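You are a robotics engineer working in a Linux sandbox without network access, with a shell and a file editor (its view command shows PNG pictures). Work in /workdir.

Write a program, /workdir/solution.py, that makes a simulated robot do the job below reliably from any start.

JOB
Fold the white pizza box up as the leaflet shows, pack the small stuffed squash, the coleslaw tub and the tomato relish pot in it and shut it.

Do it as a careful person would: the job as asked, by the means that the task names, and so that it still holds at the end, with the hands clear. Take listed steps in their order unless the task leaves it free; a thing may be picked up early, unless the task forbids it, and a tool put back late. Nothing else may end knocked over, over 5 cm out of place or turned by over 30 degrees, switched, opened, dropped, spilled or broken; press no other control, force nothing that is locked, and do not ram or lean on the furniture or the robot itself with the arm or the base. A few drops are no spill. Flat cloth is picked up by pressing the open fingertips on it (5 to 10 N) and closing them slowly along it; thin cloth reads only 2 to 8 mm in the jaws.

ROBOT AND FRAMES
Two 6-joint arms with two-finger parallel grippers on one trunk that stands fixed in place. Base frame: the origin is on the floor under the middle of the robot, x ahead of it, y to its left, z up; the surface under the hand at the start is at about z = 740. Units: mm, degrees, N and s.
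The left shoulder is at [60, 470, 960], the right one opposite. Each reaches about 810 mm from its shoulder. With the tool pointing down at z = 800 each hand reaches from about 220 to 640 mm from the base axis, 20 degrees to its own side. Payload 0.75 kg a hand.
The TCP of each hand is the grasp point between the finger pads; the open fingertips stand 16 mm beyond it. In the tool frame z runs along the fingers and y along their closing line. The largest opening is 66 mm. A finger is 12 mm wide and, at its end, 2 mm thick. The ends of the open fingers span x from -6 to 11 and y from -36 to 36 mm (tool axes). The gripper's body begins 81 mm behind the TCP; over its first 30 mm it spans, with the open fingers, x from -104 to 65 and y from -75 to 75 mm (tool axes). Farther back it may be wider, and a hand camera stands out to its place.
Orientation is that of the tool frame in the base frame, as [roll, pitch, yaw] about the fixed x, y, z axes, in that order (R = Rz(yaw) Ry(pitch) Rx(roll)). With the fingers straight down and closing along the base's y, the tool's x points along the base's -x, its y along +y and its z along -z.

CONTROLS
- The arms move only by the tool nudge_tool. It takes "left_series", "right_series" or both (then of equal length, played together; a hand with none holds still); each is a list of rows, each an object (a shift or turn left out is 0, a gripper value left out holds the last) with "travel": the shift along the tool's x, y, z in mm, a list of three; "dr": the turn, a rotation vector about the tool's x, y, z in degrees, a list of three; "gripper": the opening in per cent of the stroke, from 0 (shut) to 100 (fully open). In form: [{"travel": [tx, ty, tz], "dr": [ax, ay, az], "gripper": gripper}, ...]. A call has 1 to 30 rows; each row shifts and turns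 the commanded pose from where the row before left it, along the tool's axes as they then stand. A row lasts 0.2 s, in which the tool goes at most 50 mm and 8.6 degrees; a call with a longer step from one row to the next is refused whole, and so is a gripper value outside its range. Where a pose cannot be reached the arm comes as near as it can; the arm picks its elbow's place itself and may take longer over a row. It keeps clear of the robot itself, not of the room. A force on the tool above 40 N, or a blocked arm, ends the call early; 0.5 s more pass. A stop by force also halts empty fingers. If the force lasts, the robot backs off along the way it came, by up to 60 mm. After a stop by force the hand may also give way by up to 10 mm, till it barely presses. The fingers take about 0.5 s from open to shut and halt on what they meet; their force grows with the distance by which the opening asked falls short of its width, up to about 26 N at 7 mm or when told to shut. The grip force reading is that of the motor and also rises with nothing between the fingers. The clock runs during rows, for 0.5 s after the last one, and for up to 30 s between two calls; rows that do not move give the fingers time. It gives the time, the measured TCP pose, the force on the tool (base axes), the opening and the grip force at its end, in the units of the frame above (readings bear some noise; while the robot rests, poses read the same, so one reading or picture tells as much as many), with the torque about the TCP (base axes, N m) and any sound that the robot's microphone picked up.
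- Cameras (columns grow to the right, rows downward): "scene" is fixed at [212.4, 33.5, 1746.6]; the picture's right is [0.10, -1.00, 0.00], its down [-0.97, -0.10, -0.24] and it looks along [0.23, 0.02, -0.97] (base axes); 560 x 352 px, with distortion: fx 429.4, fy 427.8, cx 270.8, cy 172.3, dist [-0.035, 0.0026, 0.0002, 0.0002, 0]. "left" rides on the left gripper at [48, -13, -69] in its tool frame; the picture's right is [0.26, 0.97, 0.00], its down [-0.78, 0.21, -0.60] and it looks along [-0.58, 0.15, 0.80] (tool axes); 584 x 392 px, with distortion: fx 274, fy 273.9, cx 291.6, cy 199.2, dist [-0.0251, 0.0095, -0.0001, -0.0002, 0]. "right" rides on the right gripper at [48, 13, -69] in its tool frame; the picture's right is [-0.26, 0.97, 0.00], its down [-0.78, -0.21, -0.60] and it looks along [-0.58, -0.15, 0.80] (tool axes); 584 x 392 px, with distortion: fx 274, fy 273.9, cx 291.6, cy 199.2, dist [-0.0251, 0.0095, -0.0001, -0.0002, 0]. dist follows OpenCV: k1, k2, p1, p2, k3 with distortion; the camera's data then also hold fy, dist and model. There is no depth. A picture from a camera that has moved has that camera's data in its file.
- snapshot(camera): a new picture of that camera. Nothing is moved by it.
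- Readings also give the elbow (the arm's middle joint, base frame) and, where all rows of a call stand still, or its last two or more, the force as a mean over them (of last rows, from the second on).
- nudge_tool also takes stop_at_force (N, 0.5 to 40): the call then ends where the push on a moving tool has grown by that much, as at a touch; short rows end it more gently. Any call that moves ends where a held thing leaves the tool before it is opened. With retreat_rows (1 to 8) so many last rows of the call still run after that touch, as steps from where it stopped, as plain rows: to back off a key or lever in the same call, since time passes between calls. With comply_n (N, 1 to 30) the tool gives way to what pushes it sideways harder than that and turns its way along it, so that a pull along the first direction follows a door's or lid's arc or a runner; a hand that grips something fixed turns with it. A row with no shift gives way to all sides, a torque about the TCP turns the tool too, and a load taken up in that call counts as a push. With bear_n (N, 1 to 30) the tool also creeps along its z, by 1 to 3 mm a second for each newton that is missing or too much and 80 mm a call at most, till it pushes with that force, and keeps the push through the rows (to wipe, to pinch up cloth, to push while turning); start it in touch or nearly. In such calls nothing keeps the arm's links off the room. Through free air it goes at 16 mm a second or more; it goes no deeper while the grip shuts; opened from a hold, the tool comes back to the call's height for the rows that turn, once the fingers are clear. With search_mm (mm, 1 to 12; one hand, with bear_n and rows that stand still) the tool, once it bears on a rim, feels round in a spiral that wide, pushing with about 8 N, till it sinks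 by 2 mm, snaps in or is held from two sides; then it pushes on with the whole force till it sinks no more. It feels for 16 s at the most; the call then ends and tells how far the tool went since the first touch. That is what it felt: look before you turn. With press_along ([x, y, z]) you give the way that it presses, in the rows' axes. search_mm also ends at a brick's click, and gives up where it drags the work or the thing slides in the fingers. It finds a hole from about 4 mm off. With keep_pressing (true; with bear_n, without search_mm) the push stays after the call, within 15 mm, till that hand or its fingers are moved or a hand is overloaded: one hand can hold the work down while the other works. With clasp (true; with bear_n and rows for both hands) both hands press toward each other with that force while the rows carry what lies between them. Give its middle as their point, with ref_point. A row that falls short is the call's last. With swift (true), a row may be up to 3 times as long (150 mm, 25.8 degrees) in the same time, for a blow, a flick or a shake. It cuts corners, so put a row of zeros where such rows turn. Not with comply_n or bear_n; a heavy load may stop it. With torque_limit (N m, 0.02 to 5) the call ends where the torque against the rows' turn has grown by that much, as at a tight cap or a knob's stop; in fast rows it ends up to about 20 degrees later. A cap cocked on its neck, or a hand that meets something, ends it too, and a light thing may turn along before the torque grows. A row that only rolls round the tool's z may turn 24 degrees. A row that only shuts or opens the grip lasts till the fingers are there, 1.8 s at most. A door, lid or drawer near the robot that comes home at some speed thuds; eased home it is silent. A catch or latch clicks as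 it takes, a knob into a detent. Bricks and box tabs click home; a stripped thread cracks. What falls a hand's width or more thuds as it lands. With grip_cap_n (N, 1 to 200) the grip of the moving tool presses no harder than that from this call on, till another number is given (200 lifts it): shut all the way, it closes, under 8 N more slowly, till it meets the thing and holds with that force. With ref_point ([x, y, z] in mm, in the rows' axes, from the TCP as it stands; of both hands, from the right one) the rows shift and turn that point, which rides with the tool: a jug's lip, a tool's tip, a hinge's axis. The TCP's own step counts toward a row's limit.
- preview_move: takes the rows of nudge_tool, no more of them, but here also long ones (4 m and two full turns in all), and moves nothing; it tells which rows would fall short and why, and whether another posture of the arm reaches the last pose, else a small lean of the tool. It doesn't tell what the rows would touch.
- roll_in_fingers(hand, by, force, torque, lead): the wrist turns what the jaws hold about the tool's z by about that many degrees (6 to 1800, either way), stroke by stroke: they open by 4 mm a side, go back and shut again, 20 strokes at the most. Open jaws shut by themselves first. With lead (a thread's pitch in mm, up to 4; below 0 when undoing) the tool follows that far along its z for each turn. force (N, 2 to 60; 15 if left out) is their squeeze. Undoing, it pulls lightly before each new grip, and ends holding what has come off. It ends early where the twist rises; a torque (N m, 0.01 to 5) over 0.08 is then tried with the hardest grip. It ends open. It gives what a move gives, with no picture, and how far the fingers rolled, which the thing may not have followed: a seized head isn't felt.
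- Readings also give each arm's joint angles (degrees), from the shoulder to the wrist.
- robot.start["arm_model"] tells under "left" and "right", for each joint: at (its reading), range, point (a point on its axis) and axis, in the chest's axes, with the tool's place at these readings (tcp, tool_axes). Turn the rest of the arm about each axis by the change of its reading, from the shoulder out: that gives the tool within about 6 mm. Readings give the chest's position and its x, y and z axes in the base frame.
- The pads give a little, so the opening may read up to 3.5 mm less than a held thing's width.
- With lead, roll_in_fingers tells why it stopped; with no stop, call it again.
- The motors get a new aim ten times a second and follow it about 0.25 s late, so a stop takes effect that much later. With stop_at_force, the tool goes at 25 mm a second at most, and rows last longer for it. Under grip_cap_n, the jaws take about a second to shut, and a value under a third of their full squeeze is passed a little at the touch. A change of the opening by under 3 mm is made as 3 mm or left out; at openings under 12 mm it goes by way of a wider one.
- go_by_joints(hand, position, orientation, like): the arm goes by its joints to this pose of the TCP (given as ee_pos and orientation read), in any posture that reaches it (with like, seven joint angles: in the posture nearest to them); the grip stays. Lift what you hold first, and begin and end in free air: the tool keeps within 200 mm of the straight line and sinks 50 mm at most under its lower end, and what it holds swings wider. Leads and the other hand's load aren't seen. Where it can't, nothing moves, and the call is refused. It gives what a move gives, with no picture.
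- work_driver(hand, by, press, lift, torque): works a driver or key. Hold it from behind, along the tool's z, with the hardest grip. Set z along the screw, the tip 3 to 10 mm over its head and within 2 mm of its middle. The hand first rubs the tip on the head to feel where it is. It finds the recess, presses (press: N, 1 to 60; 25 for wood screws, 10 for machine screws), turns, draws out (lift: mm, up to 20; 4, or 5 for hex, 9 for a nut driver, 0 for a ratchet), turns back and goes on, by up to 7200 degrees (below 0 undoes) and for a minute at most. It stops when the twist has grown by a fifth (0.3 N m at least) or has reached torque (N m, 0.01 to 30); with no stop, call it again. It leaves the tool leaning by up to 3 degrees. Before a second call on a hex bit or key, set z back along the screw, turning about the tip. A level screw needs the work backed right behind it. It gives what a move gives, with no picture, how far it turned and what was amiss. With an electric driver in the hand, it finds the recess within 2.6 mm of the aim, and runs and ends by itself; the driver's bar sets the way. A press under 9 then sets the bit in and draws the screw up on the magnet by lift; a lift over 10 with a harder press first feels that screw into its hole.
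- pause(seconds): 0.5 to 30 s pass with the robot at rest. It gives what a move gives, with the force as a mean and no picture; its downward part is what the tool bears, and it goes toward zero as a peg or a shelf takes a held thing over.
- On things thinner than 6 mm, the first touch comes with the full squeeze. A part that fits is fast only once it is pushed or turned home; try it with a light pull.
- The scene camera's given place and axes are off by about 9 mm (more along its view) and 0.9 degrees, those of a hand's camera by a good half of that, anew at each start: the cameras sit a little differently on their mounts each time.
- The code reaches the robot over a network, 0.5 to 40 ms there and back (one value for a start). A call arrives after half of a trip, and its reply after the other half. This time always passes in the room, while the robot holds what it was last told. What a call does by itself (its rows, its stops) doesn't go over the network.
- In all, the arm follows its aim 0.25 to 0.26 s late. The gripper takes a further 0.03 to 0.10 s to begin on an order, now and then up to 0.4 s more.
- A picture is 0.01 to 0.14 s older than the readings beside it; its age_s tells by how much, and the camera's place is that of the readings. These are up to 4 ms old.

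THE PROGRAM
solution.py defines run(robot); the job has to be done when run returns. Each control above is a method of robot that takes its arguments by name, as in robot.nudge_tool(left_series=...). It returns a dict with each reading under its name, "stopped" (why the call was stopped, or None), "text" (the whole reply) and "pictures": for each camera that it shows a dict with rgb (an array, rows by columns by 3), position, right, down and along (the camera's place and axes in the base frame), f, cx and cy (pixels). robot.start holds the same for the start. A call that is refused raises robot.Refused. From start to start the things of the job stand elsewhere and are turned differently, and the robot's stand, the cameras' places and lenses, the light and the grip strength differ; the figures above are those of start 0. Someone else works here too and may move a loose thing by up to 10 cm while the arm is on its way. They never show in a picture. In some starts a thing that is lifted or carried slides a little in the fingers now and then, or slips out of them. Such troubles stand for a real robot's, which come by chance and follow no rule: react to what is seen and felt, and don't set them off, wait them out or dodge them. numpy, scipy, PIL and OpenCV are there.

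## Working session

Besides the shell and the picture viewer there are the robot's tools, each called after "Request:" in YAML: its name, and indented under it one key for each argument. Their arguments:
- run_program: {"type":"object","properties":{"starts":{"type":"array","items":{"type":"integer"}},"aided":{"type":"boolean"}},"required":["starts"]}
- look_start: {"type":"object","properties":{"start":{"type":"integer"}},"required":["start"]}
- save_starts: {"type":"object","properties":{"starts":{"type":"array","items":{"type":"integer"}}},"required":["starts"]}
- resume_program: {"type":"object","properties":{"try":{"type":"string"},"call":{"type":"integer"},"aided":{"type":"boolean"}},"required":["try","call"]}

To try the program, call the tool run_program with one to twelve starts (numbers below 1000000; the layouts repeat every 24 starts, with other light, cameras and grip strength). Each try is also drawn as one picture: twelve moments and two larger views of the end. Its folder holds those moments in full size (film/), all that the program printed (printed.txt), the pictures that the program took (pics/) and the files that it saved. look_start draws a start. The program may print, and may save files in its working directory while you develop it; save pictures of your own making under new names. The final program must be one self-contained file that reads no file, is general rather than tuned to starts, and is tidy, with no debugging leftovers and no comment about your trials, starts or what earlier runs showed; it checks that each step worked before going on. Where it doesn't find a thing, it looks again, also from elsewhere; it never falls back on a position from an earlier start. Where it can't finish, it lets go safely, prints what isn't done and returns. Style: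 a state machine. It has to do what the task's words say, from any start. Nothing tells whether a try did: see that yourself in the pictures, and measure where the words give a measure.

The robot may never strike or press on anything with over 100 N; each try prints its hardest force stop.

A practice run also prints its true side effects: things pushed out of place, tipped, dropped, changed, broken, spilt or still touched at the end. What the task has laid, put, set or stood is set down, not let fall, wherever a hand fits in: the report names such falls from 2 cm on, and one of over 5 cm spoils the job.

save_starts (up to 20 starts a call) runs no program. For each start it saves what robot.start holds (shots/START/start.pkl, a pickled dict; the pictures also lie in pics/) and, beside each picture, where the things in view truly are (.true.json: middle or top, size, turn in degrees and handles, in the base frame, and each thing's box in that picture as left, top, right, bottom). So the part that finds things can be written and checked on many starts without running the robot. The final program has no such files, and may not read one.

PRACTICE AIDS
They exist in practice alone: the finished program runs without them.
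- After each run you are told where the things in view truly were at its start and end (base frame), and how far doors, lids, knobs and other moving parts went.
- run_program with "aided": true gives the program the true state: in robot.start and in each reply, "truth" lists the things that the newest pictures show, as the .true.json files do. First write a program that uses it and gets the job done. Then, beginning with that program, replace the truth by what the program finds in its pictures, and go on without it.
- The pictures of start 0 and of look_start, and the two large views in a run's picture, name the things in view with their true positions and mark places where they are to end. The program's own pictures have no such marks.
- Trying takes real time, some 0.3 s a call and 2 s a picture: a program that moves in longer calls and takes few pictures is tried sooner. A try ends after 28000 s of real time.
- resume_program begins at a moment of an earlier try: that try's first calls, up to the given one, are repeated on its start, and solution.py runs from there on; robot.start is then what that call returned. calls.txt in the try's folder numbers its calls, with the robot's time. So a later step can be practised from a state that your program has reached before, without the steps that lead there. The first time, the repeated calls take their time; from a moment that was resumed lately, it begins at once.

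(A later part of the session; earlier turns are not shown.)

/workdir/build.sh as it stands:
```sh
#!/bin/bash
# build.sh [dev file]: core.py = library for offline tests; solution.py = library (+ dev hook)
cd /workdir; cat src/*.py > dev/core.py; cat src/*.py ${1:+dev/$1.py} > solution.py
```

```bash
cd /workdir; grep -n "" runs/113_start141/out.txt | head -60; cat dev/pv.py; cat res.py
```

```text
1:== survey call 0 t 0 cpu 0 angles 
2:   1 park:448<see_from_above l e [-0.4 -0.5 -0.9] tip [-13.9 579.0 249.1] F [2.8 0.1 0.4] op 66.0/0 r e [-0.6 0.4 -5.6] tip [-127.0 -493.7 244.4] F [3.5 -1.0 1.1] op 66.0/0 box 404,-35 6
3:  LOOK 1 scene FAILED box 404,-35 6
4:   3 travel:442<find r e [-2.3 2.1 4.1] tip [-48.8 -223.1 174.0] F [-2.6 -2.2 0.5] op 66.0/0 box 404,-35 6
5:  LOOK 2 right 115 0.94 blur 1.0 moved [-24.9 74.2] 9.0 err [-8.9 0.1] 3.0 rise -7.2 [0.5 0.6] 0.3s
6:PRINT survey: the box is not to be seen from above
7:   5 let_go:459<run r e [0.4 1.0 1.9] tip [-44.3 -219.7 264.2] F [-0.4 -1.1 -2.2] op 66.0/0 box 404,-35 6
8:== survey call 5 t 11 cpu 2 angles 
9:   6 park:448<see_from_above r e [-1.1 0.5 0.3] tip [-127.5 -493.9 250.3] F [3.6 -1.2 1.4] op 66.0/0 box 404,-35 6
10:  LOOK 3 scene FAILED box 404,-35 6
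11:   8 travel:442<find r e [-1.2 5.7 1.2] tip [-39.8 -111.1 171.2] F [-5.0 -3.7 -0.6] op 66.0/0 box 404,-35 6
12:  LOOK 4 right 140 0.93 blur 0.8 moved [6.6 -39.6] -0.1 err [-2.4 0.8] 2.9 rise -7.5 [0.4 0.7] 0.1s
13:PRINT survey: the box is not to be seen from above
14:   10 let_go:459<run r e [0.9 -0.7 -2.0] tip [-36.2 -112.5 260.0] F [0.7 -0.8 -2.1] op 66.0/0 box 404,-35 6
15:== survey call 10 t 21 cpu 3 angles 
16:   11 park:448<see_from_above r e [0.0 -0.6 -1.2] tip [-126.4 -494.9 248.8] F [3.5 -1.9 0.9] op 66.0/0 box 404,-35 6
17:  LOOK 5 scene FAILED box 404,-35 6
18:   13 travel:442<find r e [-2.5 1.8 -0.0] tip [-35.3 -114.0 170.0] F [-4.1 -3.0 -0.8] op 66.0/0 box 404,-35 6
19:  LOOK 6 right 140 0.93 blur 0.8 moved [0.1 -40.5] -0.1 err [-2.3 0.4] 2.8 rise -7.4 [0.4 0.7] 0.1s
20:PRINT survey: the box is not to be seen from above
21:   15 let_go:459<run r e [1.1 -0.1 0.8] tip [-30.4 -110.8 263.0] F [-1.6 -1.0 -1.8] op 66.0/0 box 404,-35 6
22:== survey call 15 t 31 cpu 4 angles 
23:   16 park:448<see_from_above r e [-1.4 -3.2 -0.8] tip [-127.7 -497.6 249.3] F [3.1 -1.4 2.0] op 66.0/0 box 404,-35 6
24:  LOOK 7 scene 41 0.57 blur 2.6 moved [-12.4 -17.7] -2.4 err [-13.8 -18.0] 0.4 rise -10.6 [-0.2 0.1] 0.8s
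25:   18 travel:442<calibrate r e [-2.0 4.5 3.0] tip [-53.4 -167.8 173.0] F [-4.5 -2.9 -0.9] op 66.0/0 box 404,-35 6
26:   20 travel:442<calibrate r e [0.6 1.0 1.2] tip [-110.4 -69.6 171.2] F [-3.3 -3.7 -0.9] op 66.0/0 box 404,-35 6
27:   22 travel:442<calibrate r e [0.9 0.2 -0.8] tip [55.5 -120.8 149.2] F [-3.0 -2.7 0.9] op 66.0/0 box 404,-35 6
28:   24 travel:442<calibrate r e [-1.8 0.6 1.3] tip [-15.3 -47.4 96.4] F [2.5 5.2 -1.2] op 66.0/0 box 404,-35 6
29:   26 travel:442<calibrate r e [0.1 -0.6 0.4] tip [-13.5 -48.5 95.4] F [0.2 0.4 2.7] op 66.0/0 box 404,-35 6
30:   28 travel:442<calibrate r e [1.3 -1.1 0.7] tip [-53.0 -5.2 150.7] F [-4.1 -4.7 -0.6] op 66.0/0 box 404,-35 6
31:  CAL right ['137 0.95 0.8', '251 0.98 0.7', '118 0.97 0.8', '76 0.97 1.8', '78 0.96 1.6', '109 0.91 1.0'] [47.2 14.6 -63.5]
32:  offsets [-0.1 0.1 -0.4 1.2 0.2 2.1] [0.8 -2.6 -2.9] res [[0.3, 0.1, -0.1], [0.2, -0.2, -0.2], [-0.5, 0.2, -0.2], [0.2, 0.1, 0.9], [0.1, 0.1, 0.4], [-0.2, -0.2, -0.5]] err [0.6 -0.4 0.0] 0.23616381521809515
33:   30 travel:442<look_behind r e [-2.9 -1.0 -2.8] tip [-97.9 -455.7 247.3] F [4.2 -0.6 1.0] op 66.0/0 box 404,-35 6
34:   32 park:448<see_from_above r e [-0.8 0.1 2.0] tip [-127.2 -494.3 252.0] F [2.9 -1.7 0.8] op 66.0/0 box 404,-35 6
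35:  LOOK 15 scene 38 0.57 blur 2.4 moved [-0.2 -0.4] -0.1 err [-14.0 -18.4] 0.4 rise -11.0 [-0.1 0.2] 0.9s
36:== raise_sides call 33 t 68 cpu 10 angles 
37: CARRY Drag [0.0 -72.0 2.8] [404.6 -35.4] 6 -> [428.6 -175.4] 6
38:   34 travel:442<approach r e [-4.7 7.9 0.8] tip [-3.9 -64.5 83.5] F [-3.2 -3.3 1.0] op 66.0/0 box 404,-35 6
39:  LOOK 16 right 72 0.96 blur 1.2 moved [0.2 0.8] -0.0 err [0.8 0.4] 0.2 rise -0.1 [0.1 -0.3] 0.1s
40:   36 carry:1084<g r e [-0.6 2.0 1.6] tip [0.6 -69.6 12.4] F [0.1 1.0 1.3] op 66.0/0 box 404,-35 6
41:   37 touch:1378<carry r e [-1.8 0.7 -0.4] tip [-0.7 -71.0 2.4] F [-1.3 -1.3 14.1] op 65.8/0 box 404,-35 6
42:   38 carry:1087<g r e [-0.5 0.8 0.1] tip [-1.6 -108.3 2.9] F [2.7 4.7 7.3] op 66.0/0 box 428,-138 5
43:   39 withdraw:1363<carry r e [-0.9 1.0 -3.8] tip [-2.0 -107.2 79.0] F [0.0 0.3 -2.7] op 66.0/0 box 428,-139 5
44:  LOOK 17 right 93 0.93 blur 0.8 moved [4.6 36.9] -1.2 err [1.2 0.7] 0.1 rise -0.5 [0.0 0.1] 0.1s
45: STEP Stroke {'crease': 'ns', 'finger': 1, 'middle': array([-101.5, -45.0, 2.8])} margin 44 at [429.2 -138.2] 5 cpu 0.3
46:   41 travel:442<approach r e [1.2 0.5 2.1] tip [-91.4 -43.9 80.3] F [3.3 3.4 -0.9] op 66.0/0 box 428,-139 5
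47:  LOOK 18 right 101 0.95 blur 1.1 moved [-0.4 0.2] -0.0 err [0.8 0.9] 0.1 rise -0.1 [0.0 0.1] 0.1s
48:   43 home_in:420<land r e [0.8 1.8 0.8] tip [-86.5 -42.4 14.4] F [0.7 0.5 1.2] op 66.0/0 box 428,-139 5
49:   44 home_in:424<land r e [-0.2 -0.7 -0.8] tip [-87.3 -44.8 13.2] F [2.5 2.5 -2.7] op 66.0/0 box 428,-139 5
50:   45 rock:1571<land r e [-1.6 -1.7 -0.2] tip [-89.2 -45.7 7.6] F [2.4 3.2 24.7] op 65.2/0 box 428,-139 5
51:   46 rock:1573<land r e [-2.5 -3.1 -1.3] tip [-89.5 -46.6 1.9] F [0.1 -0.6 12.9] op 66.0/0 box 428,-139 5
52:  LOOK 19 right 41 0.83 blur 1.0 moved [0.1 0.2] 0.0 err [0.9 1.1] 0.1 rise -0.2 [-0.1 -0.0] 0.0s
53:   48 load:1585<land r e [-0.2 -3.1 -0.0] tip [-89.7 -46.8 2.9] F [2.8 3.1 19.8] op 65.6/0 box 428,-139 5
54:   49 bend:1603<carry_out r e [-1.8 -3.4 -0.1] tip [-89.8 -47.4 2.8] F [-4.3 -1.9 22.5] op 58.4/10 box 426,-139 5
55:   50 bend:1605<carry_out r e [-2.8 -3.5 -0.3] tip [-89.8 -47.6 2.7] F [-5.7 -1.9 22.0] op 58.2/10 ns=4 box 426,-139 5
56:   51 bend:1607<carry_out r e [-2.3 -3.0 0.2] tip [-90.6 -47.0 3.1] F [-6.6 -4.0 25.6] op 57.6/10 ns=14 box 427,-139 5
57:   52 bend:1610<carry_out r e [-2.0 -3.0 0.3] tip [-90.4 -47.1 3.3] F [-5.8 -1.5 25.6] op 56.8/10 ns=26 box 427,-139 5
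58:   53 bend:1610<carry_out r e [-2.5 -3.3 0.5] tip [-92.0 -47.5 3.8] F [-6.3 -1.1 24.2] op 53.6/8 ns=38 box 427,-139 5
59:   54 straighten:1638<carry_out r e [-4.2 -3.0 0.3] tip [-92.8 -48.2 3.0] F [3.0 4.7 7.1] op 66.0/0 ns=14 box 427,-138 5
60:   55 withdraw:1363<carry_out r e [-1.0 -3.5 1.6] tip [-85.3 -47.7 89.7] F [-0.7 -0.2 -2.3] op 66.0/0 box 427,-139 5
# table of free_ears phases
import sys,glob,re
import numpy as np
N='ns fs nfe ffe fw wt iw'.split()
for d in sorted(sum((glob.glob('../runs/%s_start*'%r) for r in sys.argv[1:]),[])):
    A=dict.fromkeys(N,0); cur=None; k=0; b0=None
    def flush():
        if cur and len(cur)>1: print(d[8:].replace('start',''),*cur)
    for l in open(d+'/out.txt'):
        if l.startswith(' STEP Lock'): flush(); cur=[l.split(' at ')[1].split(' cpu')[0]]; last=''; k=0
        m=re.match(r'   \d+ (\w+):(\d+)(<\w+)? r e \[(.*?)\] tip \[(.*?)\] F \[(.*?)\] op (\S+)',l)
        if m:
            for n,v in re.findall(r' (\w+)=(-?\d+)',l):
                if n in A: A[n]=int(v)
            b=np.array(re.search(r'box (-?\d+),(-?\d+)',l).groups(),float)
            e,t,F=(np.array(m.group(i).split(),float) for i in (4,5,6))
            if cur and m.group(1)=='free_ears':
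                k+=1
                if k==3: cur.append('fw%d'%A['fw'])
                if k in(4,5,6): cur.append('| y%.0f F%.0f,%.0f s%.0f %d %d'%(t[1],F[1],F[2],np.linalg.norm(b-b0),A['fw'],A['wt']))
            elif cur and m.group(1)=='step_off':
                k+=1
                if k==10: cur.append('|| z%.0f %d %d'%(t[2],A['fw'],A['iw']))
            elif cur and m.group(1)=='seat' and last!='seat': cur.append('OK'); last='seat'
            elif cur and m.group(3)=='<give_up' and k: cur.append('GIVEUP')
            b0=b
        if l.startswith('== '): flush(); cur=None
# res.py RUN_startK:CALL ... [stop=state] [x=devfile]: solution.py that resumes the states saved at those calls
import sys,pickle,zlib,base64,subprocess,glob
opt=dict(a.split('=') for a in sys.argv[1:] if '=' in a); out=[]
for a in sys.argv[1:]:
    if '=' in a: continue
    r,c=a.split(':'); d='runs/'+r; S=[s for s in pickle.load(open(d+'/states.pkl','rb')) if s[0]==int(c)]
    if 'state' in opt: S[-1]=(S[-1][0],opt['state'],*S[-1][2:])
    out.append((S[-1],pickle.load(open(d+'/room.pkl','rb')))); print(d,S[-1][:2])
subprocess.run(['./build.sh','hook'])
open('solution.py','a').write('RESUME=%r\n'%base64.b64encode(zlib.compress(pickle.dumps(out)))+('D.stop=%r\n'%opt['stop'] if 'stop' in opt else '')+'D.more=%s\n'%opt.get('limit',120)+(open('dev/%s.py'%opt['x']).read() if 'x' in opt else ''))
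```

```bash
cd /workdir; cat src/d_see.py; ls runs/113_start141 runs/113_start141/pics | head -30; cat dev/sh.py
```

```text
# ---------------------------------------------------------------- seeing the box

class View:
    """A picture freed of distortion, with its camera's place in the room."""

    DIRECTIONS = 16

    def __init__(self, picture, eye, axes, pivot):
        self.eye, self.axes, self.pivot = eye, axes, pivot
        self.focal, self.middle = vec(picture["f"], picture["fy"]), vec(picture["cx"], picture["cy"])
        lens = np.array([[picture["f"], 0, picture["cx"]], [0, picture["fy"], picture["cy"]], [0, 0, 1]])
        self.rgb = cv2.undistort(np.asarray(picture["rgb"], np.uint8), lens, vec(*picture["dist"]))
        self.size = vec(*self.rgb.shape[1::-1])
        smooth = cv2.GaussianBlur(self.rgb.astype("f4"), (0, 0), .8)
        self.colour = smooth * (200 / np.percentile(smooth.reshape(-1, 3)[::7], 97, axis=0)).astype("f4")
        red, green, blue = cv2.split(self.colour)
        self.green = (green - red) / (green + red + 20) / .08
        shade = -np.log(blue + 15) / .3
        self.channels = shade, self.green, np.maximum(self.green, -.3) + .6 * shade
        self.dark = np.maximum(red, green) < 66
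        self.covered = cv2.morphologyEx(self.dark.astype("f4"), cv2.MORPH_OPEN, np.ones((8, 8), "u1"))
        self.hidden = cv2.dilate(self.covered, np.ones((9, 9), "u1"))
        for mask in (self.covered, self.hidden):
            mask[:3] = mask[-3:] = mask[:, :3] = mask[:, -3:] = 1
        self._votes = {}

    def pixels(self, points):
        seen = (points - self.eye) @ self.axes
        return seen[..., :2] / np.maximum(seen[..., 2:], 1) * self.focal + self.middle

    def rays(self, pixels):
        flat = (pixels - self.middle) / self.focal
        return unit(np.concatenate([flat, np.ones_like(flat[..., :1])], -1)) @ self.axes.T

    def on_level(self, pixels, height):
        rays = self.rays(pixels)
        return self.eye + rays * (height - self.eye[2]) / np.minimum(rays[..., 2:], -1e-3)

    def nudged(self, rise, tilt):
        """The same picture with the camera raised, and tilted about its pivot."""
        other, spin = copy.copy(self), turn([*tilt, 0])
        other.pivot = self.pivot + rise * Z
        other.eye, other.axes = other.pivot + spin @ (self.eye - self.pivot), spin @ self.axes
        return other

    def carried(self, seen, known):
        """The same picture with the camera moved so that the box, as it was seen, lies where it is known to."""
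        other = copy.copy(self)
        other.eye, other.pivot = known.at(*seen.local(self.eye)), known.at(*seen.local(self.pivot))
        other.axes = known.axes @ seen.axes.T @ self.axes
        return other

    @staticmethod
    def sample(image, pixels):
        parts = np.array_split(pixels.astype("f4").reshape(1, -1, 2), pixels.size // 60000 + 1, axis=1)
        values = [cv2.remap(image, part, None, cv2.INTER_LINEAR, borderMode=cv2.BORDER_REPLICATE) for part in parts if part.size]
        return np.hstack(values or [[]]).reshape(pixels.shape[:-1])

    def votes(self, slack):
        """Half-size maps of how well an edge of each kind and direction, or a face, fits within some pixels."""
        if slack not in self._votes:
            disc = cv2.getStructuringElement(cv2.MORPH_ELLIPSE, (slack | 1, slack | 1))
            clear, maps = 1 - self.hidden[::2, ::2], []
            for channel in self.channels:
                dx, dy = (cv2.Sobel(cv2.pyrDown(channel), cv2.CV_32F, *d, scale=.25) for d in ((1, 0), (0, 1)))
                for angle in np.arange(self.DIRECTIONS) * 360 / self.DIRECTIONS:
                    c, s = float(cosd(angle)), float(sind(angle))
                    step = np.clip(2.2 * (c * dx + s * dy - 1.4 * np.abs(c * dy - s * dx)) - .2, 0, 1) * clear
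                    maps.append((cv2.blur(cv2.dilate(step, disc), (3, 3)) - .35) * clear)
            maps.append(-cv2.erode((self.green[::2, ::2] > .6) * clear, disc))
            self._votes[slack] = np.array(maps, "f4")
        return self._votes[slack]


class Edges:
    """The edges of the box that a view should show, each with the way its picture gets greener or darker."""

    def __init__(self, view, box):
        self.frames = origins, axes = box.frames()
        inward = np.array([panel.out for panel in PANELS]) * np.tan(np.radians(np.clip(box.angles, 0, 130) / 2))[:, None]
        flat = SHEET.points - CARD / 2 * inward[SHEET.valley]
        points = origins[SHEET.panel] + np.einsum("nij,nj->ni", axes[SHEET.panel], flat)
        pixels = view.pixels(points)
        index = np.flatnonzero(np.all((pixels > -40) & (pixels < view.size + 40), 1)
                               & ((points - view.eye) @ view.axes[:, 2] > 40))
        points, pixels = points[index], pixels[index]
        along = view.pixels(points + np.einsum("nij,nj->ni", axes[SHEET.panel[index]], SHEET.tangents[index])) - pixels
        normals = unit(along[:, ::-1] * [1, -1] + 1e-9)
        distance = norm(points - view.eye)
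        aside = normals * np.maximum(.7 * view.focal[0] / distance, .6)[:, None]
        reach, shade = SHEET.shades(self.frames, view.eye, view.rays(np.concatenate([pixels + aside, pixels - aside])))
        reach, shade = reach.reshape(2, -1), shade.reshape(2, -1)
        rim = reach.max(0) > 1e8
        step = np.where(rim, np.sign(reach[0] - reach[1]), shade[0] - shade[1])
        slot = index >= SHEET.first_slot
        step[slot] = -1
        keep = (np.abs(reach.min(0) - distance) < 5) & (np.abs(step) > .15) & ~(slot & rim)
        bright = np.where(step > 0, shade[1], shade[0]) < .1
        self.points, self.panel, self.channel = points[keep], SHEET.panel[index][keep], (rim * (1 + bright))[keep]
        self.normals = (normals * np.sign(step)[:, None])[keep]
        self.weights = (np.minimum(norm(along), 1) * np.where(rim, 1, np.minimum(.8 * np.abs(step), .6)))[keep]

    def measure(self, view, window):
        """How far each edge lies from its place along its normal, how clear it is, and whether it is in sight."""
        pixels = view.pixels(self.points)
        steps = np.arange(-window - 2, window + 2.1, .5)
        line = pixels[:, None] + steps[:, None] * self.normals[:, None]
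        along = self.normals[:, None, ::-1] * [1.5, -1.5]
        profile = np.choose(self.channel[:, None], [sum(view.sample(channel, line + k * along) for k in (-1, 0, 1)) / 3
                                                    for channel in view.channels])
        clear = view.sample(view.hidden, line)[:, 3:-3] < .5
        rise, steps = (profile[:, 6:] - profile[:, :-6]) * clear, steps[3:-3]
        before, peak, after = rise[:, :-2], rise[:, 1:-1], rise[:, 2:]
        worth = (peak >= before) * (peak > after) * (before != 0) * (after != 0) * np.clip(2.5 * peak - .3, 0, 1)
        each, best = np.arange(len(pixels)), np.argmax(worth * np.exp(-(steps[1:-1] / window) ** 2), 1)
        a, b, c = before[each, best], peak[each, best], after[each, best]
        offsets = steps[1:-1][best] + .25 * np.clip((a - c) / np.minimum(a - 2 * b + c, -1e-6), -1, 1)
        return offsets, worth[each, best], clear[:, len(steps) // 2]

    def slopes(self, view, pivot):
        """Pixels along the normals for each mm or degree of the box's place, the camera's error and the creases."""
        seen = (self.points - view.eye) @ view.axes
        scaled = self.normals * view.focal / seen[:, 2:]
        pull = np.column_stack([scaled, -(scaled * seen[:, :2]).sum(1) / seen[:, 2]]) @ view.axes.T
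        origins, axes = self.frames
        creases = origins + np.einsum("kij,kj->ki", axes, [panel.crease for panel in PANELS])
        hinges = np.einsum("kij,kj->ki", axes, np.cross([panel.out for panel in PANELS], Z))
        bends = (np.cross(self.points[:, None] - creases, pull[:, None]) * hinges).sum(2) * CARRIED[self.panel]
        turns = np.column_stack([np.cross(self.points - pivot, pull)[:, 2],
                                 -np.cross(self.points - view.pivot, pull)[:, :2], bends])
        return np.column_stack([pull * [1, 1, -1], np.radians(turns)])


class Fit(NamedTuple):
    """The box and the corrected view that explain a picture."""
    box: Box
    view: View
    score: float
    share: float  # of the edges in sight, those that were found
    blur: float  # how unsure the box's place is under the view's pivot
    found: np.ndarray  # for each panel, the found and the missed edges
    missed: np.ndarray

    def good(self, lenience):
        return self.share > .62 - lenience and self.score > 12


def refine(view, expected, start, doubt, windows=(7, 5, 3, 2.5, 2)):
    """Draw the box onto the edges near it. doubt: of its place and yaw, and of the camera's height and tilt."""
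    place, yaw, rise, tilt = doubt
    spread = np.concatenate([[place, place, rise, yaw, tilt, tilt], expected.doubts])
    pivot = vec(*view.pivot[:2], TABLE)
    change = np.concatenate([(start.at(*expected.local(pivot)) - pivot)[:2], [0, start.yaw - expected.yaw, 0, 0],
                             start.angles - expected.angles])

    def state():
        box = expected.moved(change[:2], change[3], pivot)._replace(angles=expected.angles + change[6:])
        return box, view.nudged(change[2], change[4:6])

    for window in windows:
        box, seen = state()
        edges = Edges(seen, box)
        if len(edges.points) < 5:
            return Fit(box, seen, -np.inf, 0, np.inf, *np.zeros((2, len(PANELS))))
        offsets, worth, in_sight = edges.measure(seen, window)
        slopes, step = edges.slopes(seen, pivot + vec(*change[:2], 0)), np.zeros(len(change))
        for scale in (.7 * window, .45 * window, .3 * window):
            weights = edges.weights * worth / (1 + ((offsets - slopes @ step) / scale) ** 2) ** 2 / .8 ** 2
            normal = slopes.T @ (slopes * weights[:, None]) + np.diag(spread ** -2.)
            step = np.linalg.solve(normal, slopes.T @ (weights * offsets) - change / spread ** 2)
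        change = change + step
    box, seen = state()
    left = np.sqrt(np.diag(np.linalg.inv(normal)))
    hits = worth / (1 + ((offsets - slopes @ step) / 1.3) ** 4)
    found, missed = (np.bincount(edges.panel, edges.weights * in_sight * w, len(PANELS)) for w in (hits, 1 - hits))
    score = found.sum() - .5 * missed.sum() - np.log1p((change / spread) ** 2 / 2).sum()
    return Fit(box._replace(doubts=left[6:]), seen, score, found.sum() / (found.sum() + missed.sum() + 1),
               norm(left[:2]), found, missed)


def search(view, box, reach, spin, pitch):
    """The best place for a box of this shape within some mm and degrees, tried pitch mm apart, and its score."""
    edges = Edges(view, box)
    spots = edges.frames[0][SHEET.spot_panel] + np.einsum("nij,nj->ni", edges.frames[1][SHEET.spot_panel], SHEET.spots)
    if len(edges.points) < 5:
        return -np.inf, box
    pivot = np.average(edges.points, 0, edges.weights)
    votes = view.votes(int(np.clip(pitch * view.focal[0] / norm(pivot - view.eye) * .8, 2, 15)))
    heading = np.round(atand(*edges.normals.T[::-1]) * View.DIRECTIONS / 360).astype(int) % View.DIRECTIONS
    layers = np.concatenate([heading + View.DIRECTIONS * edges.channel, np.full(len(spots), len(votes) - 1)])
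    weights = np.concatenate([edges.weights, np.ones(len(spots))]).astype("f4")
    points = np.concatenate([edges.points, spots])
    steps = pitch * np.arange(-int(reach / pitch), int(reach / pitch) + 1)
    shifts = np.array([(x, y, 0) for x in steps for y in steps if np.hypot(x, y) <= reach + pitch / 2])
    moves, results = (shifts @ view.axes).astype("f4")[:, None], []
    for angle in pitch / 2 * np.arange(-int(2 * spin / pitch), int(2 * spin / pitch) + 1):
        seen = ((pivot + (points - pivot) @ about(2, angle).T - view.eye) @ view.axes).astype("f4")
        depth = np.maximum(seen[:, 2] + moves[..., 2], 1)
        column, row = (np.clip((seen[:, k] + moves[..., k]) / depth * float(view.focal[k] / 2) + float(view.middle[k] / 2 + .5),
                               0, votes.shape[2 - k] - 1).astype("i4") for k in (0, 1))
        scores = votes[layers, row, column] @ weights
        results.append((scores.max(), box.moved(shifts[scores.argmax()], angle, pivot)))
    return max(results, key=lambda result: result[0])


def locate(view, expected, doubt):
    """Find the box in a view: a search over its place and its least known creases, then a fine fit."""
    place, yaw = doubt[:2]
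    unsure = [panel for panel in np.argsort(-expected.doubts) if expected.doubts[panel] > 3]

    def bendings(box, panel, pitch):
        reach = int(2.2 * expected.doubts[panel] / pitch)
        angles = expected.angles[panel] + pitch * np.arange(-reach, reach + 1)
        return [box.bent(panel, angle, expected.doubts[panel]) for angle in angles if angle > min(expected.angles[panel], 0) - pitch]

    def ranked(results):
        return [box for _, box in sorted(results, key=lambda result: -result[0])]

    pitch = float(np.clip(place / 2.5, 3, 10))
    shapes = bendings(expected, unsure[0], 10) if unsure else [expected]
    turns = 12 * np.arange(-int(yaw / 6), int(yaw / 6) + 1)
    starts = ranked(search(view, shape.moved(NOWHERE, angle), 2.5 * place, min(2.5 * yaw, 7 if len(turns) > 1 else 15), pitch)
                    for shape in shapes for angle in turns)
    fits = []
    for box in starts[:3]:
        if pitch > 5:
            box = search(view, box, pitch, pitch / 2, 3)[1]
        for panel in sorted(unsure):
            box = ranked(search(view, shape, 0, 0, 4) for shape in bendings(box, panel, 5))[0]
        fits.append(refine(view, expected, box, doubt))
    return max(fits, key=lambda fit: fit.score)


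def camera_mount(side, picture):
    """Where a hand's camera sits in the tool frame, from the outlines of the open fingers against the card."""
    eye, axes = nominal_mount(side)
    view, marks = View(picture, eye, axes, NOWHERE), []
    for s in (-1, 1):
        inner, outer, end = vec(-1.8, s * 33, 14.6), vec(8, s * 35.1, 14.6), vec(8, s * 33, 14.6)
        for corner, run, out in ((inner, vec(-.365, s * .101, -1), -X), (outer, vec(.201, s * .434, -1), X)):
            marks += [(corner + t * run, run, out) for t in np.linspace(3, 35, 9)]
        marks += [(inner + t * (end - inner), X, Z) for t in np.linspace(.2, .7, 5)]
    points, runs, outs = np.swapaxes(marks, 0, 1)
    bright = cv2.GaussianBlur(view.rgb[..., 1].astype("f4"), (0, 0), .7)

    def project(error):
        view.eye, view.axes = eye + error[:3], axes @ turn(error[3:])
        return view.pixels(points)

    error = np.zeros(6)
    for window, scale in ((45, 10), (30, 5), (15, 3), (8, 1.5), (4, .5), (3, .3)):
        pixels = project(error)
        normals = unit((view.pixels(points + .1 * runs) - pixels)[:, ::-1] * [1, -1])
        normals *= np.sign(((view.pixels(points + .1 * outs) - pixels) * normals).sum(1))[:, None]
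        steps = np.arange(-window - 2, window + 2.1, .25)
        profile = view.sample(bright, pixels[:, None] + steps[:, None] * normals[:, None])
        rise = (profile[:, 12:-4] - profile[:, 4:-12]) * (profile[:, :-16] < .55 * profile[:, 16:])
        found, clear = pixels + steps[8:-8][rise.argmax(1)][:, None] * normals, rise.max(1) > 15
        error = least_squares(lambda e: np.concatenate([((project(e) - found) * normals).sum(1) * clear, e[:3] * .1, e[3:] * 2]),
                              error, loss="cauchy", f_scale=scale).x
    agreed = np.mean(clear & (norm(project(error) - found) < 1.2))
    return agreed, (view.eye, view.axes)
runs/113_start141:
calls.txt
film
film.png
joints.txt
out.txt
pics
printed.txt
room.pkl
shots.pkl
solution.py
spots.pkl
states.pkl

runs/113_start141/pics:
000_left.json
000_left.png
000_right.json
000_right.png
000_scene.json
000_scene.png
002_scene.json
002_scene.png
004_right.json
004_right.png
008_scene.json
008_scene.png
010_right.json
010_right.png
014_scene.json
# sh.py RUN n... : redo the fits of logged shots, draw them
from core import *
import pickle,sys,glob,time
from PIL import Image
np.set_printoptions(precision=1,suppress=True,linewidth=200)
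def load(run):
    d=glob.glob('../runs/%s*'%run)[0]; return d,pickle.load(open(d+'/shots.pkl','rb'))
def view_of(d,s):
    f=[x for x in sorted(glob.glob(d+'/pics/*.png'),key=lambda x:int(x.split('/')[-1].split('_')[0])) if '/000_' not in x][s['n']-1:]
    pic=dict(s['lens'],rgb=np.array(Image.open(f[0]).convert('RGB'))); return View(pic,s['eye'],s['axes'],s['pivot'])
def draw(fit,k=2):
    v=fit.view; im=cv2.resize(v.rgb,None,fx=k,fy=k); e=Edges(v,fit.box); o,w,ins=e.measure(v,2)
    for p,ww,i in zip(v.pixels(e.points),w,ins): cv2.circle(im,tuple(np.int32(p*k+.5)),2,(0,0,255) if not i else (0,200,0) if ww>.3 else (255,0,0),-1)
    return im[::-1,::-1]
if __name__=='__main__':
    d,S=load(sys.argv[1]); ims=[]
    for n in sys.argv[2:]:
        s=[s for s in S if s['n']==int(n)][-1]; v=view_of(d,s); b=Box(*s['box']); b=b._replace(doubts=np.maximum(b.doubts,np.where(b.angles>5,2,.7)))
        f=max((locate(v,b,db) for db in s['doubts']),key=lambda f:f.score); t=Box(*s['truth'])
        print(n,'%.0f %.2f'%(f.score,f.share),t.local(f.box.centre),'%.1f'%(f.box.yaw-t.yaw),'\n exp',b.angles.round(),'\n fit',f.box.angles.round(),'\n tru',t.angles.round()); ims.append(draw(f))
    while len(ims)%2 and len(ims)>1: ims.append(ims[-1]*0)
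    ims=[cv2.resize(i,(1168,784)) for i in ims]
    im=ims[0] if len(ims)==1 else np.vstack([np.hstack(ims[i:i+2]) for i in range(0,len(ims),2)])
    Image.fromarray(im if len(ims)==1 else cv2.resize(im,None,fx=.65,fy=.65,interpolation=cv2.INTER_AREA)).save('../v/m.png')
```

```bash
cd /workdir; ./build.sh; cd dev; python3 sh.py 113_start141 5 7
```

```text
5 39 0.56 [-13.9 -18.    0. ] 0.4 
 exp [ 0.  0.  0.  0. -0.  0.  1. -0. -0. -0.  0. -0. -0.  0. -0.] 
 fit [ 0.  0.  0. -0. -0.  0.  1.  0.  0. -0.  0. -0. -0.  0. -0.] 
 tru [ 0.  0.  0. -0. -0.  0.  0. -0. -0. -0. -0.  0.  0.  0.  0.]
7 41 0.57 [-13.8 -18.    0. ] 0.4 
 exp [ 0.  1.  1.  0. -0.  1.  1. -0. -0. -0.  1. -0. -0.  1. -0.] 
 fit [ 0.  1.  1. -0. -0.  1.  1.  0.  0. -0.  1. -0. -0.  1. -0.] 
 tru [ 0.  0.  0. -0. -0.  0.  0. -0. -0. -0. -0.  0.  0.  0.  0.]
```

View /workdir/v/m.png

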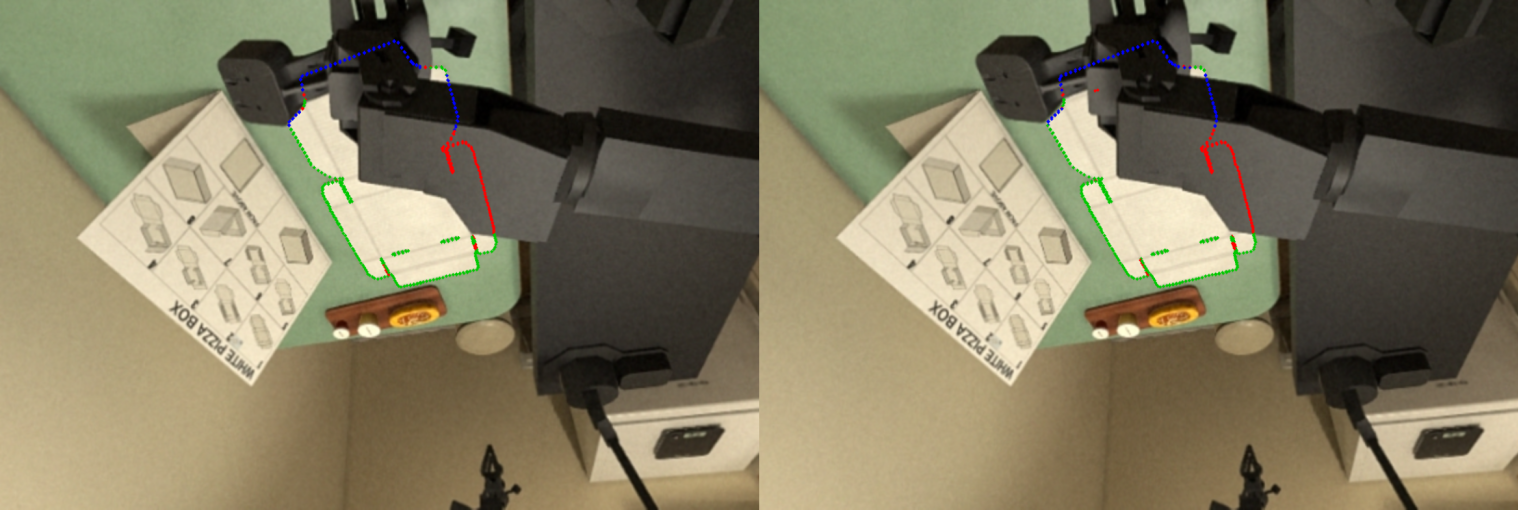

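```bash
cd /workdir; cat src/b_arm.py
```

```text
# ---------------------------------------------------------------- arms

OPEN = 66.0
UPPER_ARM, FOREARM, HAND_LENGTH, ELBOW_OFFSET = 305.94, 300.0, 200.0, 11.31
SHOULDER = {1: vec(60, -470, 960), -1: vec(60, 470, 960)}
JOINT_LOW = vec(-174, -103, 25, -174, 8, -174)
JOINT_HIGH = vec(174, 69, 176, 174, 125, 174)
BACKLASH = vec(.14, .66, .4, .1, .2, .15)
COMPLIANCE = vec(.8, .17, .3, .6, .25, 1.5)  # degrees per N m
PLATFORM_FRONT, PLATFORM_TOP = 172.0, 842.0
HULL = np.array([(x, y * s, z) for x, y, z in [(3, 36, 15), (0, 49, -30), (0, 58, -55), (0, 76, -81), (40, 53, -81),
                                                (57, 10, -81), (-40, 53, -81), (-104, 35, -105), (-104, 35, -160),
                                                (70, 50, -160)] for s in (-1, 1)], float)


def off_platform(points):
    """How far points are from the platform that the robot stands on."""
    return np.maximum(points[..., 0] - PLATFORM_FRONT, 3 * (points[..., 2] - PLATFORM_TOP))


def fingertip(finger, width):
    """End of a finger (+1 or -1 along the tool's y, 0 midway) in the tool frame."""
    return vec(3.1, finger * width / 2, 14.6)


def nominal_mount(side):
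    """Place and axes (right, down, along) of a hand's camera in the tool frame."""
    axes = np.array([[-.259 * side, .966, 0], [-.776, -.208 * side, -.596], [-.576, -.154 * side, .803]])
    return vec(48, 13 * side, -69), squared_up(axes.T)


class Way(NamedTuple):
    """A waypoint: where a fingertip is to be, and how the hand stands and pushes there."""
    point: np.ndarray
    axes: np.ndarray
    width: float = OPEN
    finger: int = 0
    push: np.ndarray = NOWHERE
    grip: float = None  # the opening to ask for, where it is less than the width held

    def tcp(self):
        return self.point - self.axes @ fingertip(self.finger, self.width)

    def shifted(self, by):
        return self._replace(point=self.point + by)

    def placed(self, box):
        """This waypoint of the box's frame in the room."""
        return self._replace(point=box.at(*self.point), axes=box.axes @ self.axes, push=box.axes @ self.push)


def forward(side, joints):
    q = np.moveaxis(joints, -1, 0)
    waist = about(2, side * q[0])
    elbow = SHOULDER[side] + UPPER_ARM * (waist @ about(1, q[1] + ELBOW_OFFSET))[..., 2]
    forearm = waist @ about(1, q[1] + q[2])
    axes = forearm @ about(2, side * q[3]) @ about(1, q[4]) @ about(2, side * q[5])
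    return elbow + FOREARM * forearm[..., 2] + HAND_LENGTH * axes[..., 2], axes


def inverse(side, tcp, axes):
    """Joint angles for a pose or an array of poses; out of reach, the elbow comes out straight."""
    wrist = tcp - HAND_LENGTH * axes[..., 2] - SHOULDER[side]
    waist = atand(wrist[..., 1], wrist[..., 0])
    c = np.clip((norm(wrist) ** 2 - UPPER_ARM ** 2 - FOREARM ** 2) / (2 * UPPER_ARM * FOREARM), -1, 1)
    bend = np.degrees(np.arccos(c))
    upper = atand(norm(wrist[..., :2]), wrist[..., 2]) - atand(FOREARM * sind(bend), UPPER_ARM + FOREARM * c)
    m = np.swapaxes(about(2, waist) @ about(1, upper + bend), -1, -2) @ axes
    return np.stack([side * waist, upper - ELBOW_OFFSET, bend + ELBOW_OFFSET,
                     side * atand(m[..., 1, 2], m[..., 0, 2]),
                     np.degrees(np.arccos(np.clip(m[..., 2, 2], -1, 1))),
                     side * atand(m[..., 2, 1], -m[..., 2, 0])], -1)


def sag(side, q, push):
    """How far the joints must be driven on for the fingertips to push with this force."""
    tcp = forward(side, q)[0]
    levers = np.array([forward(side, q + step)[0] - tcp for step in np.eye(6) * .01])
    return COMPLIANCE * (levers @ push) / 1000 / np.radians(.01)


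class Aim(NamedTuple):
    """What a hand has been told."""
    joints: np.ndarray
    sent: tuple
    width: float
    grip: float
    play: np.ndarray = np.zeros(6)
    sag: np.ndarray = np.zeros(6)
    push: np.ndarray = NOWHERE


class Hand:
    """One arm: its readings, its calibration and the rows that take it along waypoints."""

    def __init__(self, name, reading):
        self.name = name
        self.side = 1 if name == "right" else -1
        self.camera = nominal_mount(self.side)
        self.offsets, self.shift = np.zeros(6), NOWHERE
        self.calibrated = False
        self.amends, self.twist = NOWHERE, np.eye(3)  # what the last picture or touch adds to the calibration
        self.caution = 0  # reach that is given up after moves have fallen short
        self.read(reading)
        self.restart()

    def read(self, reading):
        self.reading = (vec(*reading[self.name + "_ee_pos"]),
                        Rotation.from_euler("xyz", reading[self.name + "_orientation"], degrees=True).as_matrix())
        self.opening, self.squeeze = reading[self.name + "_opening"], reading[self.name + "_gripper_force"]
        self.force = vec(*reading[self.name + "_contact_force"])
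        self.joints = inverse(self.side, *self.reading)

    def restart(self):
        """After a stop the robot takes the measured pose as its command."""
        self.aim = Aim(self.joints, self.reading, self.opening, self.opening)
        self.bias, self.bias_known = np.zeros(6), np.zeros(6, bool)

    def pose(self, joints=None):
        tcp, axes = forward(self.side, (self.joints if joints is None else joints) + self.offsets)
        return tcp + self.shift + self.amends, self.twist @ axes

    def solve(self, tcp, axes):
        return inverse(self.side, tcp - self.shift - self.amends, self.twist.T @ axes) - self.offsets

    def spare(self, tcps, axes):
        """About how many mm the joints have to spare along a row of poses, or along each of many rows."""
        q = self.solve(tcps, axes)
        read_tcps, read_axes = forward(self.side, q)
        spare = np.minimum(np.minimum(q - JOINT_LOW, JOINT_HIGH - q) * [3, 6, 1.7, 2, 2, 2],
                           off_platform(read_tcps[..., None, :] + HULL @ np.swapaxes(read_axes, -1, -2)).min(-1)[..., None] - 2)
        wrist = q[..., 4] * np.exp(1j * np.radians(q[..., 3]))  # it must not pass through straight between two poses
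        bend = np.abs(wrist[..., :-1, None] + np.diff(wrist)[..., None] * [.25, .5, .75]).min((-2, -1), initial=90)
        flips = np.abs(np.diff(q, axis=-2)).max((-2, -1), initial=0) > 150
        return np.minimum(spare.min((-2, -1)), 4 * (bend - JOINT_LOW[4])) - self.caution - 500 * flips

    def within_reach(self, way):
        """The waypoint, drawn toward the shoulder as far as the arm's length demands."""
        inward = unit((SHOULDER[self.side] - way.point) * [1, 1, 0])
        nearer = (way.shifted(inward * by) for by in range(0, 150, 6))
        return next((near for near in nearer if self.solve(near.tcp(), near.axes)[2] > JOINT_LOW[2] + 2), way)

    def raised(self, by):
        """The hand has turned out to be so much higher than was thought."""
        self.amends = self.amends + Z * by

    def tip(self, finger=0, joints=None):
        tcp, axes = self.pose(joints)
        return tcp + axes @ fingertip(finger, self.opening)

    def here(self):
        """The present aim as a waypoint."""
        tcp, axes = self.pose(self.aim.joints)
        return Way(tcp + axes @ fingertip(0, self.aim.width), axes, self.aim.width,
                   grip=self.aim.grip if self.aim.grip < self.aim.width - 3 else None)

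    def calibrate(self, sightings, box, known):
        """Fit the joints' offsets to pairs of joint readings and fits of a box that lay still.

        Returns that box, or None, and the pairs that agree. Unless its place is known, it is taken to lie where the
        readings put it on average.
        """
        if len(sightings) < 3:
            return None, []
        relative = [(fit.box.local(fit.view.pivot), fit.box.axes.T @ fit.view.axes @ self.camera[1].T, 1 / max(fit.blur, 1.5))
                    for _, fit in sightings]
        read = np.mean([forward(self.side, joints)[0] for joints, _ in sightings], 0)

        def misfit(x):
            there, poses = box.moved(x[9:11], x[11]), [forward(self.side, joints + x[:6]) for joints, _ in sightings]
            errors = [weight * np.append(there.at(*tcp) - pose[0] - x[6:9], 3 * rotvec(there.axes @ axes @ pose[1].T))
                      for (tcp, axes, weight), pose in zip(relative, poses)]
            away = np.mean([tcp for tcp, _ in poses], 0) + x[6:9] - read
            return np.concatenate([*errors, x[:6] / [1.5, 3, 3, 3, 3, 4], x[6:9] / 20, x[9:] * [1, 1, 4] if known else away[:2]])

        result = least_squares(misfit, np.zeros(12), loss="soft_l1", f_scale=1.5)
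        strays = norm(result.fun[:6 * len(sightings)].reshape(-1, 6))
        if strays.max() > 7:
            return self.calibrate([sightings[index] for index in np.argsort(strays)[:-1]], box, known)
        self.offsets, self.shift, self.calibrated = result.x[:6], result.x[6:9], True
        self.amends, self.twist = NOWHERE, np.eye(3)
        return box.moved(result.x[9:11], result.x[11]), sightings

    def learn_bias(self, gain=.6):
        """At rest in free air, what the joints lag by beyond their play is added to later commands."""
        if norm(self.force) < 9:
            lag, taken_up = inverse(self.side, *self.aim.sent) - self.joints - self.bias, np.abs(self.aim.play) > .95 * BACKLASH
            play = np.where(taken_up, self.aim.play, np.clip(lag, -BACKLASH, BACKLASH))
            self.bias = self.bias + np.where(self.bias_known, gain, 1) * (lag - play)
            self.bias_known = self.bias_known | taken_up
            self.shed_creep()

    def shed_creep(self):
        """To keep up a push, the robot shifts its command in height. That shift holds in any posture, unlike the joints' lag."""
        tcp, axes = forward(self.side, self.joints + self.bias)
        crept = Z * (tcp - self.reading[0])[2]
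        self.bias = inverse(self.side, tcp - crept, axes) - self.joints
        self.aim = self.aim._replace(sent=(self.aim.sent[0] - crept, self.aim.sent[1]))

    def close_in(self):
        """Have the next row drive the joints through their play to the aim."""
        self.learn_bias(1)
        short = self.aim.joints - self.joints
        self.aim = self.aim._replace(play=np.where(np.abs(short) > BACKLASH / 6 + .03, np.sign(short) * BACKLASH, self.aim.play))

    def settle(self, push):
        """Take the pose that the hand has got to as its aim, and what it was told beyond that as this push."""
        self.aim = self.aim._replace(joints=self.joints, width=self.opening, push=push, sag=sag(self.side, self.joints, push))
        self.bias = inverse(self.side, *self.aim.sent) - self.joints - self.aim.play - self.aim.sag

    def rows(self, ways, step, swing):
        """Rows for the waypoints, each with the aim that holds after it."""
        aim, due, rows = self.aim, self.aim.grip, []
        for way in ways:
            start, (tcp, axes) = aim, self.pose(aim.joints)
            spin, point = rotvec(axes.T @ way.axes), tcp + axes @ fingertip(way.finger, aim.width)
            loaded = np.any(way.push) or np.any(aim.push)
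            count = max(norm(way.tcp() - tcp) / step, norm(spin) / swing, norm(way.push - aim.push) / 7,
                        abs(way.width - aim.width) / (11 if loaded else OPEN), 1)
            count = int(np.ceil(count - 1e-6))
            for u in np.arange(1, count + 1) / count:
                target = Way(point + u * (way.point - point), axes @ turn(spin * u),
                             start.width + u * (way.width - start.width), way.finger,
                             (1 - u) * start.push + u * way.push)
                row, aim = self._row(aim, target)
                aim = self._with_grip(row, aim, due if way.grip is None else way.grip, 3)
                due = target.width if way.grip is None else way.grip
                rows.append((row, aim))
        row = {"travel": [0, 0, 0]}
        aim = self._with_grip(row, aim, due, 2)
        return rows + [(row, aim)] * ("gripper" in row)

    def _row(self, aim, way):
        """One row, with the joints' play and sag under the push added to the command."""
        q = self.solve(way.tcp(), way.axes)
        beyond = np.maximum(JOINT_LOW - q, q - JOINT_HIGH)
        if np.any((beyond > 0) & (beyond > np.maximum(JOINT_LOW - aim.joints, aim.joints - JOINT_HIGH) + .2)):
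            raise Setback(f"the {self.name} arm does not reach there")
        give = sag(self.side, q, way.push) if np.any(way.push) else np.zeros(6)
        play = np.clip(aim.play + 1.5 * (q - aim.joints), -BACKLASH, BACKLASH)
        play = np.clip(play + 1.5 * (give - aim.sag), -BACKLASH, BACKLASH)
        tcp, axes = forward(self.side, q + give + play + self.bias)
        sent_tcp, sent_axes = aim.sent
        travel, spin = sent_axes.T @ (tcp - sent_tcp), rotvec(sent_axes.T @ axes)
        excess = max(1, norm(spin) / 8.5, norm(travel) / 49)
        travel, spin = travel / excess, spin / excess
        sent = sent_tcp + sent_axes @ travel, sent_axes @ turn(spin)
        return {"travel": travel.tolist(), "dr": spin.tolist()}, Aim(q, sent, way.width, aim.grip, play, give, way.push)

    @staticmethod
    def _with_grip(row, aim, opening, least):
        opening = OPEN if opening > OPEN - 3.5 else max(opening, 0)
        if abs(opening - aim.grip) < least:
            return aim
        row["gripper"] = float(100 * opening / OPEN)
        return aim._replace(grip=opening)


class Body:
    """Both hands and the robot's calls."""

    def __init__(self, robot):
        self.robot = robot
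        self.left, self.right = Hand("left", robot.start), Hand("right", robot.start)
        self.hands = {-1: self.left, 1: self.right}
        self.heard, self.overloaded = "", False

    def _take(self, reply):
        for hand in self.hands.values():
            hand.read(reply)
        self.overloaded = "force" in (reply["stopped"] or "")
        self.heard += "".join(line for line in reply["text"].splitlines() if line.startswith("heard"))

    def wait(self, seconds):
        self._take(self.robot.pause(seconds=seconds))

    def picture(self, camera):
        return self.robot.snapshot(camera=camera)["pictures"][camera]

    def go(self, paths, step=35, swing=8, free=False, **options):
        """Take each hand along its waypoints; tells whether the move ran to its end."""
        series = {hand: hand.rows(ways, step, swing) for hand, ways in paths.items()}
        length = max(map(len, series.values()))
        for rows in series.values():
            rows += [({"travel": [0, 0, 0]}, rows[-1][1])] * (length - len(rows))
        for first in range(0, length, 30):
            parts = {hand: rows[first:first + 30] for hand, rows in series.items()}
            reply = self.robot.nudge_tool(**{hand.name + "_series": [row for row, _ in rows]
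                                             for hand, rows in parts.items()}, **options)
            self._take(reply)
            for hand, rows in parts.items():
                hand.aim = rows[-1][1]
            fell_short = "out of reach" in reply["text"]
            if reply["stopped"] or fell_short:
                for hand in parts:
                    hand.restart()
                    hand.caution += 4 * fell_short
                if fell_short:
                    raise Setback("a move fell short")
                return False
        if free:
            for hand in series:
                hand.learn_bias()
        return True

    def move(self, hand, ways, **options):
        return self.go({hand: ways}, **options)

    def bear(self, hand, ways, each=3, **options):
        """Waypoints under load, a few to a call, with the robot keeping up the downward push."""
        for first in range(0, len(ways), each):
            part = ways[first:first + each]
            press = -part[-1].push[2]
            keep = {"bear_n": float(press - 4), "press_along": (-part[len(part) // 2].axes[2]).tolist()}
            if not self.move(hand, part, swing=6, **(keep if press >= 18 and hand.aim.push[2] < -12 else {}), **options):
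                return False
        return True

    def glide(self, hand, ways, **options):
        """A move through free air, which nothing should stop."""
        if not self.move(hand, ways, free=True, **options):
            raise Setback(f"the {hand.name} hand met something")

    def home_in(self, hand, ways, within=1.5, **options):
        """Glide along the waypoints and take out what the hand then stands beside the last one."""
        self.glide(hand, ways, **options)
        for _ in range(2):
            if norm((hand.pose()[0] - ways[-1].tcp()) * [1, 1, .5]) > within and norm(hand.force) < 9:
                hand.close_in()
                self.move(hand, ways[-1:])

    def route(self, hand, way, height):
        """Waypoints up to a height above the table, over by the joints, and down to the waypoint."""
        start = hand.here()
        ends = [hand.within_reach(w.shifted(Z * max(0, TABLE + height - w.point[2]))) for w in (start, way)]
        first, last = (np.clip(hand.solve(w.tcp(), w.axes), JOINT_LOW + 1, JOINT_HIGH - 1) for w in ends)
        ways = []
        for u in np.linspace(0, 1, int(np.abs(last - first).max() / 20) + 2):
            tcp, axes = hand.pose(first + u * (last - first))
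            point = tcp + axes @ fingertip(0, 0)
            point[2] = max(point[2], min(ends[0].point[2], ends[1].point[2]) - 5)
            ways.append(hand.within_reach(start._replace(point=point, axes=axes)))
        return ways + [way]

    def travel(self, hand, way, height=80):
        if norm(hand.tip(way.finger) - way.point) > 60:
            hand.amends, hand.twist = NOWHERE, np.eye(3)
        self.glide(hand, self.route(hand, way, height) + [way], step=45)

    def park(self, hands, height):
        """Draw hands back in front of their shoulders, clear of the work and of the scene camera's view."""
        spots = {hand: Way(vec(330, -540 * hand.side, 990), lean(0, 0)) for hand in hands}
        paths = {hand: self.route(hand, way, height) for hand, way in spots.items() if norm(hand.tip() - way.point) > 40}
        if paths and not self.go(paths, step=45, free=True):
            raise Setback("a hand met something")

    def let_go(self):
        """Open the hands that are down at the work and draw them up out of it."""
        for hand in self.hands.values():
            way = hand.here()._replace(grip=None)
            if way.point[2] < TABLE + 230:
                opened = way._replace(width=min(OPEN, hand.opening + 25))
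                back = opened.shifted(-30 * way.axes[:, 2])
                try:
                    self.move(hand, [opened, opened, back, back.shifted(Z * 70), back.shifted(Z * 70)._replace(width=OPEN)], step=20)
                except (Setback, self.robot.Refused):
                    hand.restart()
```

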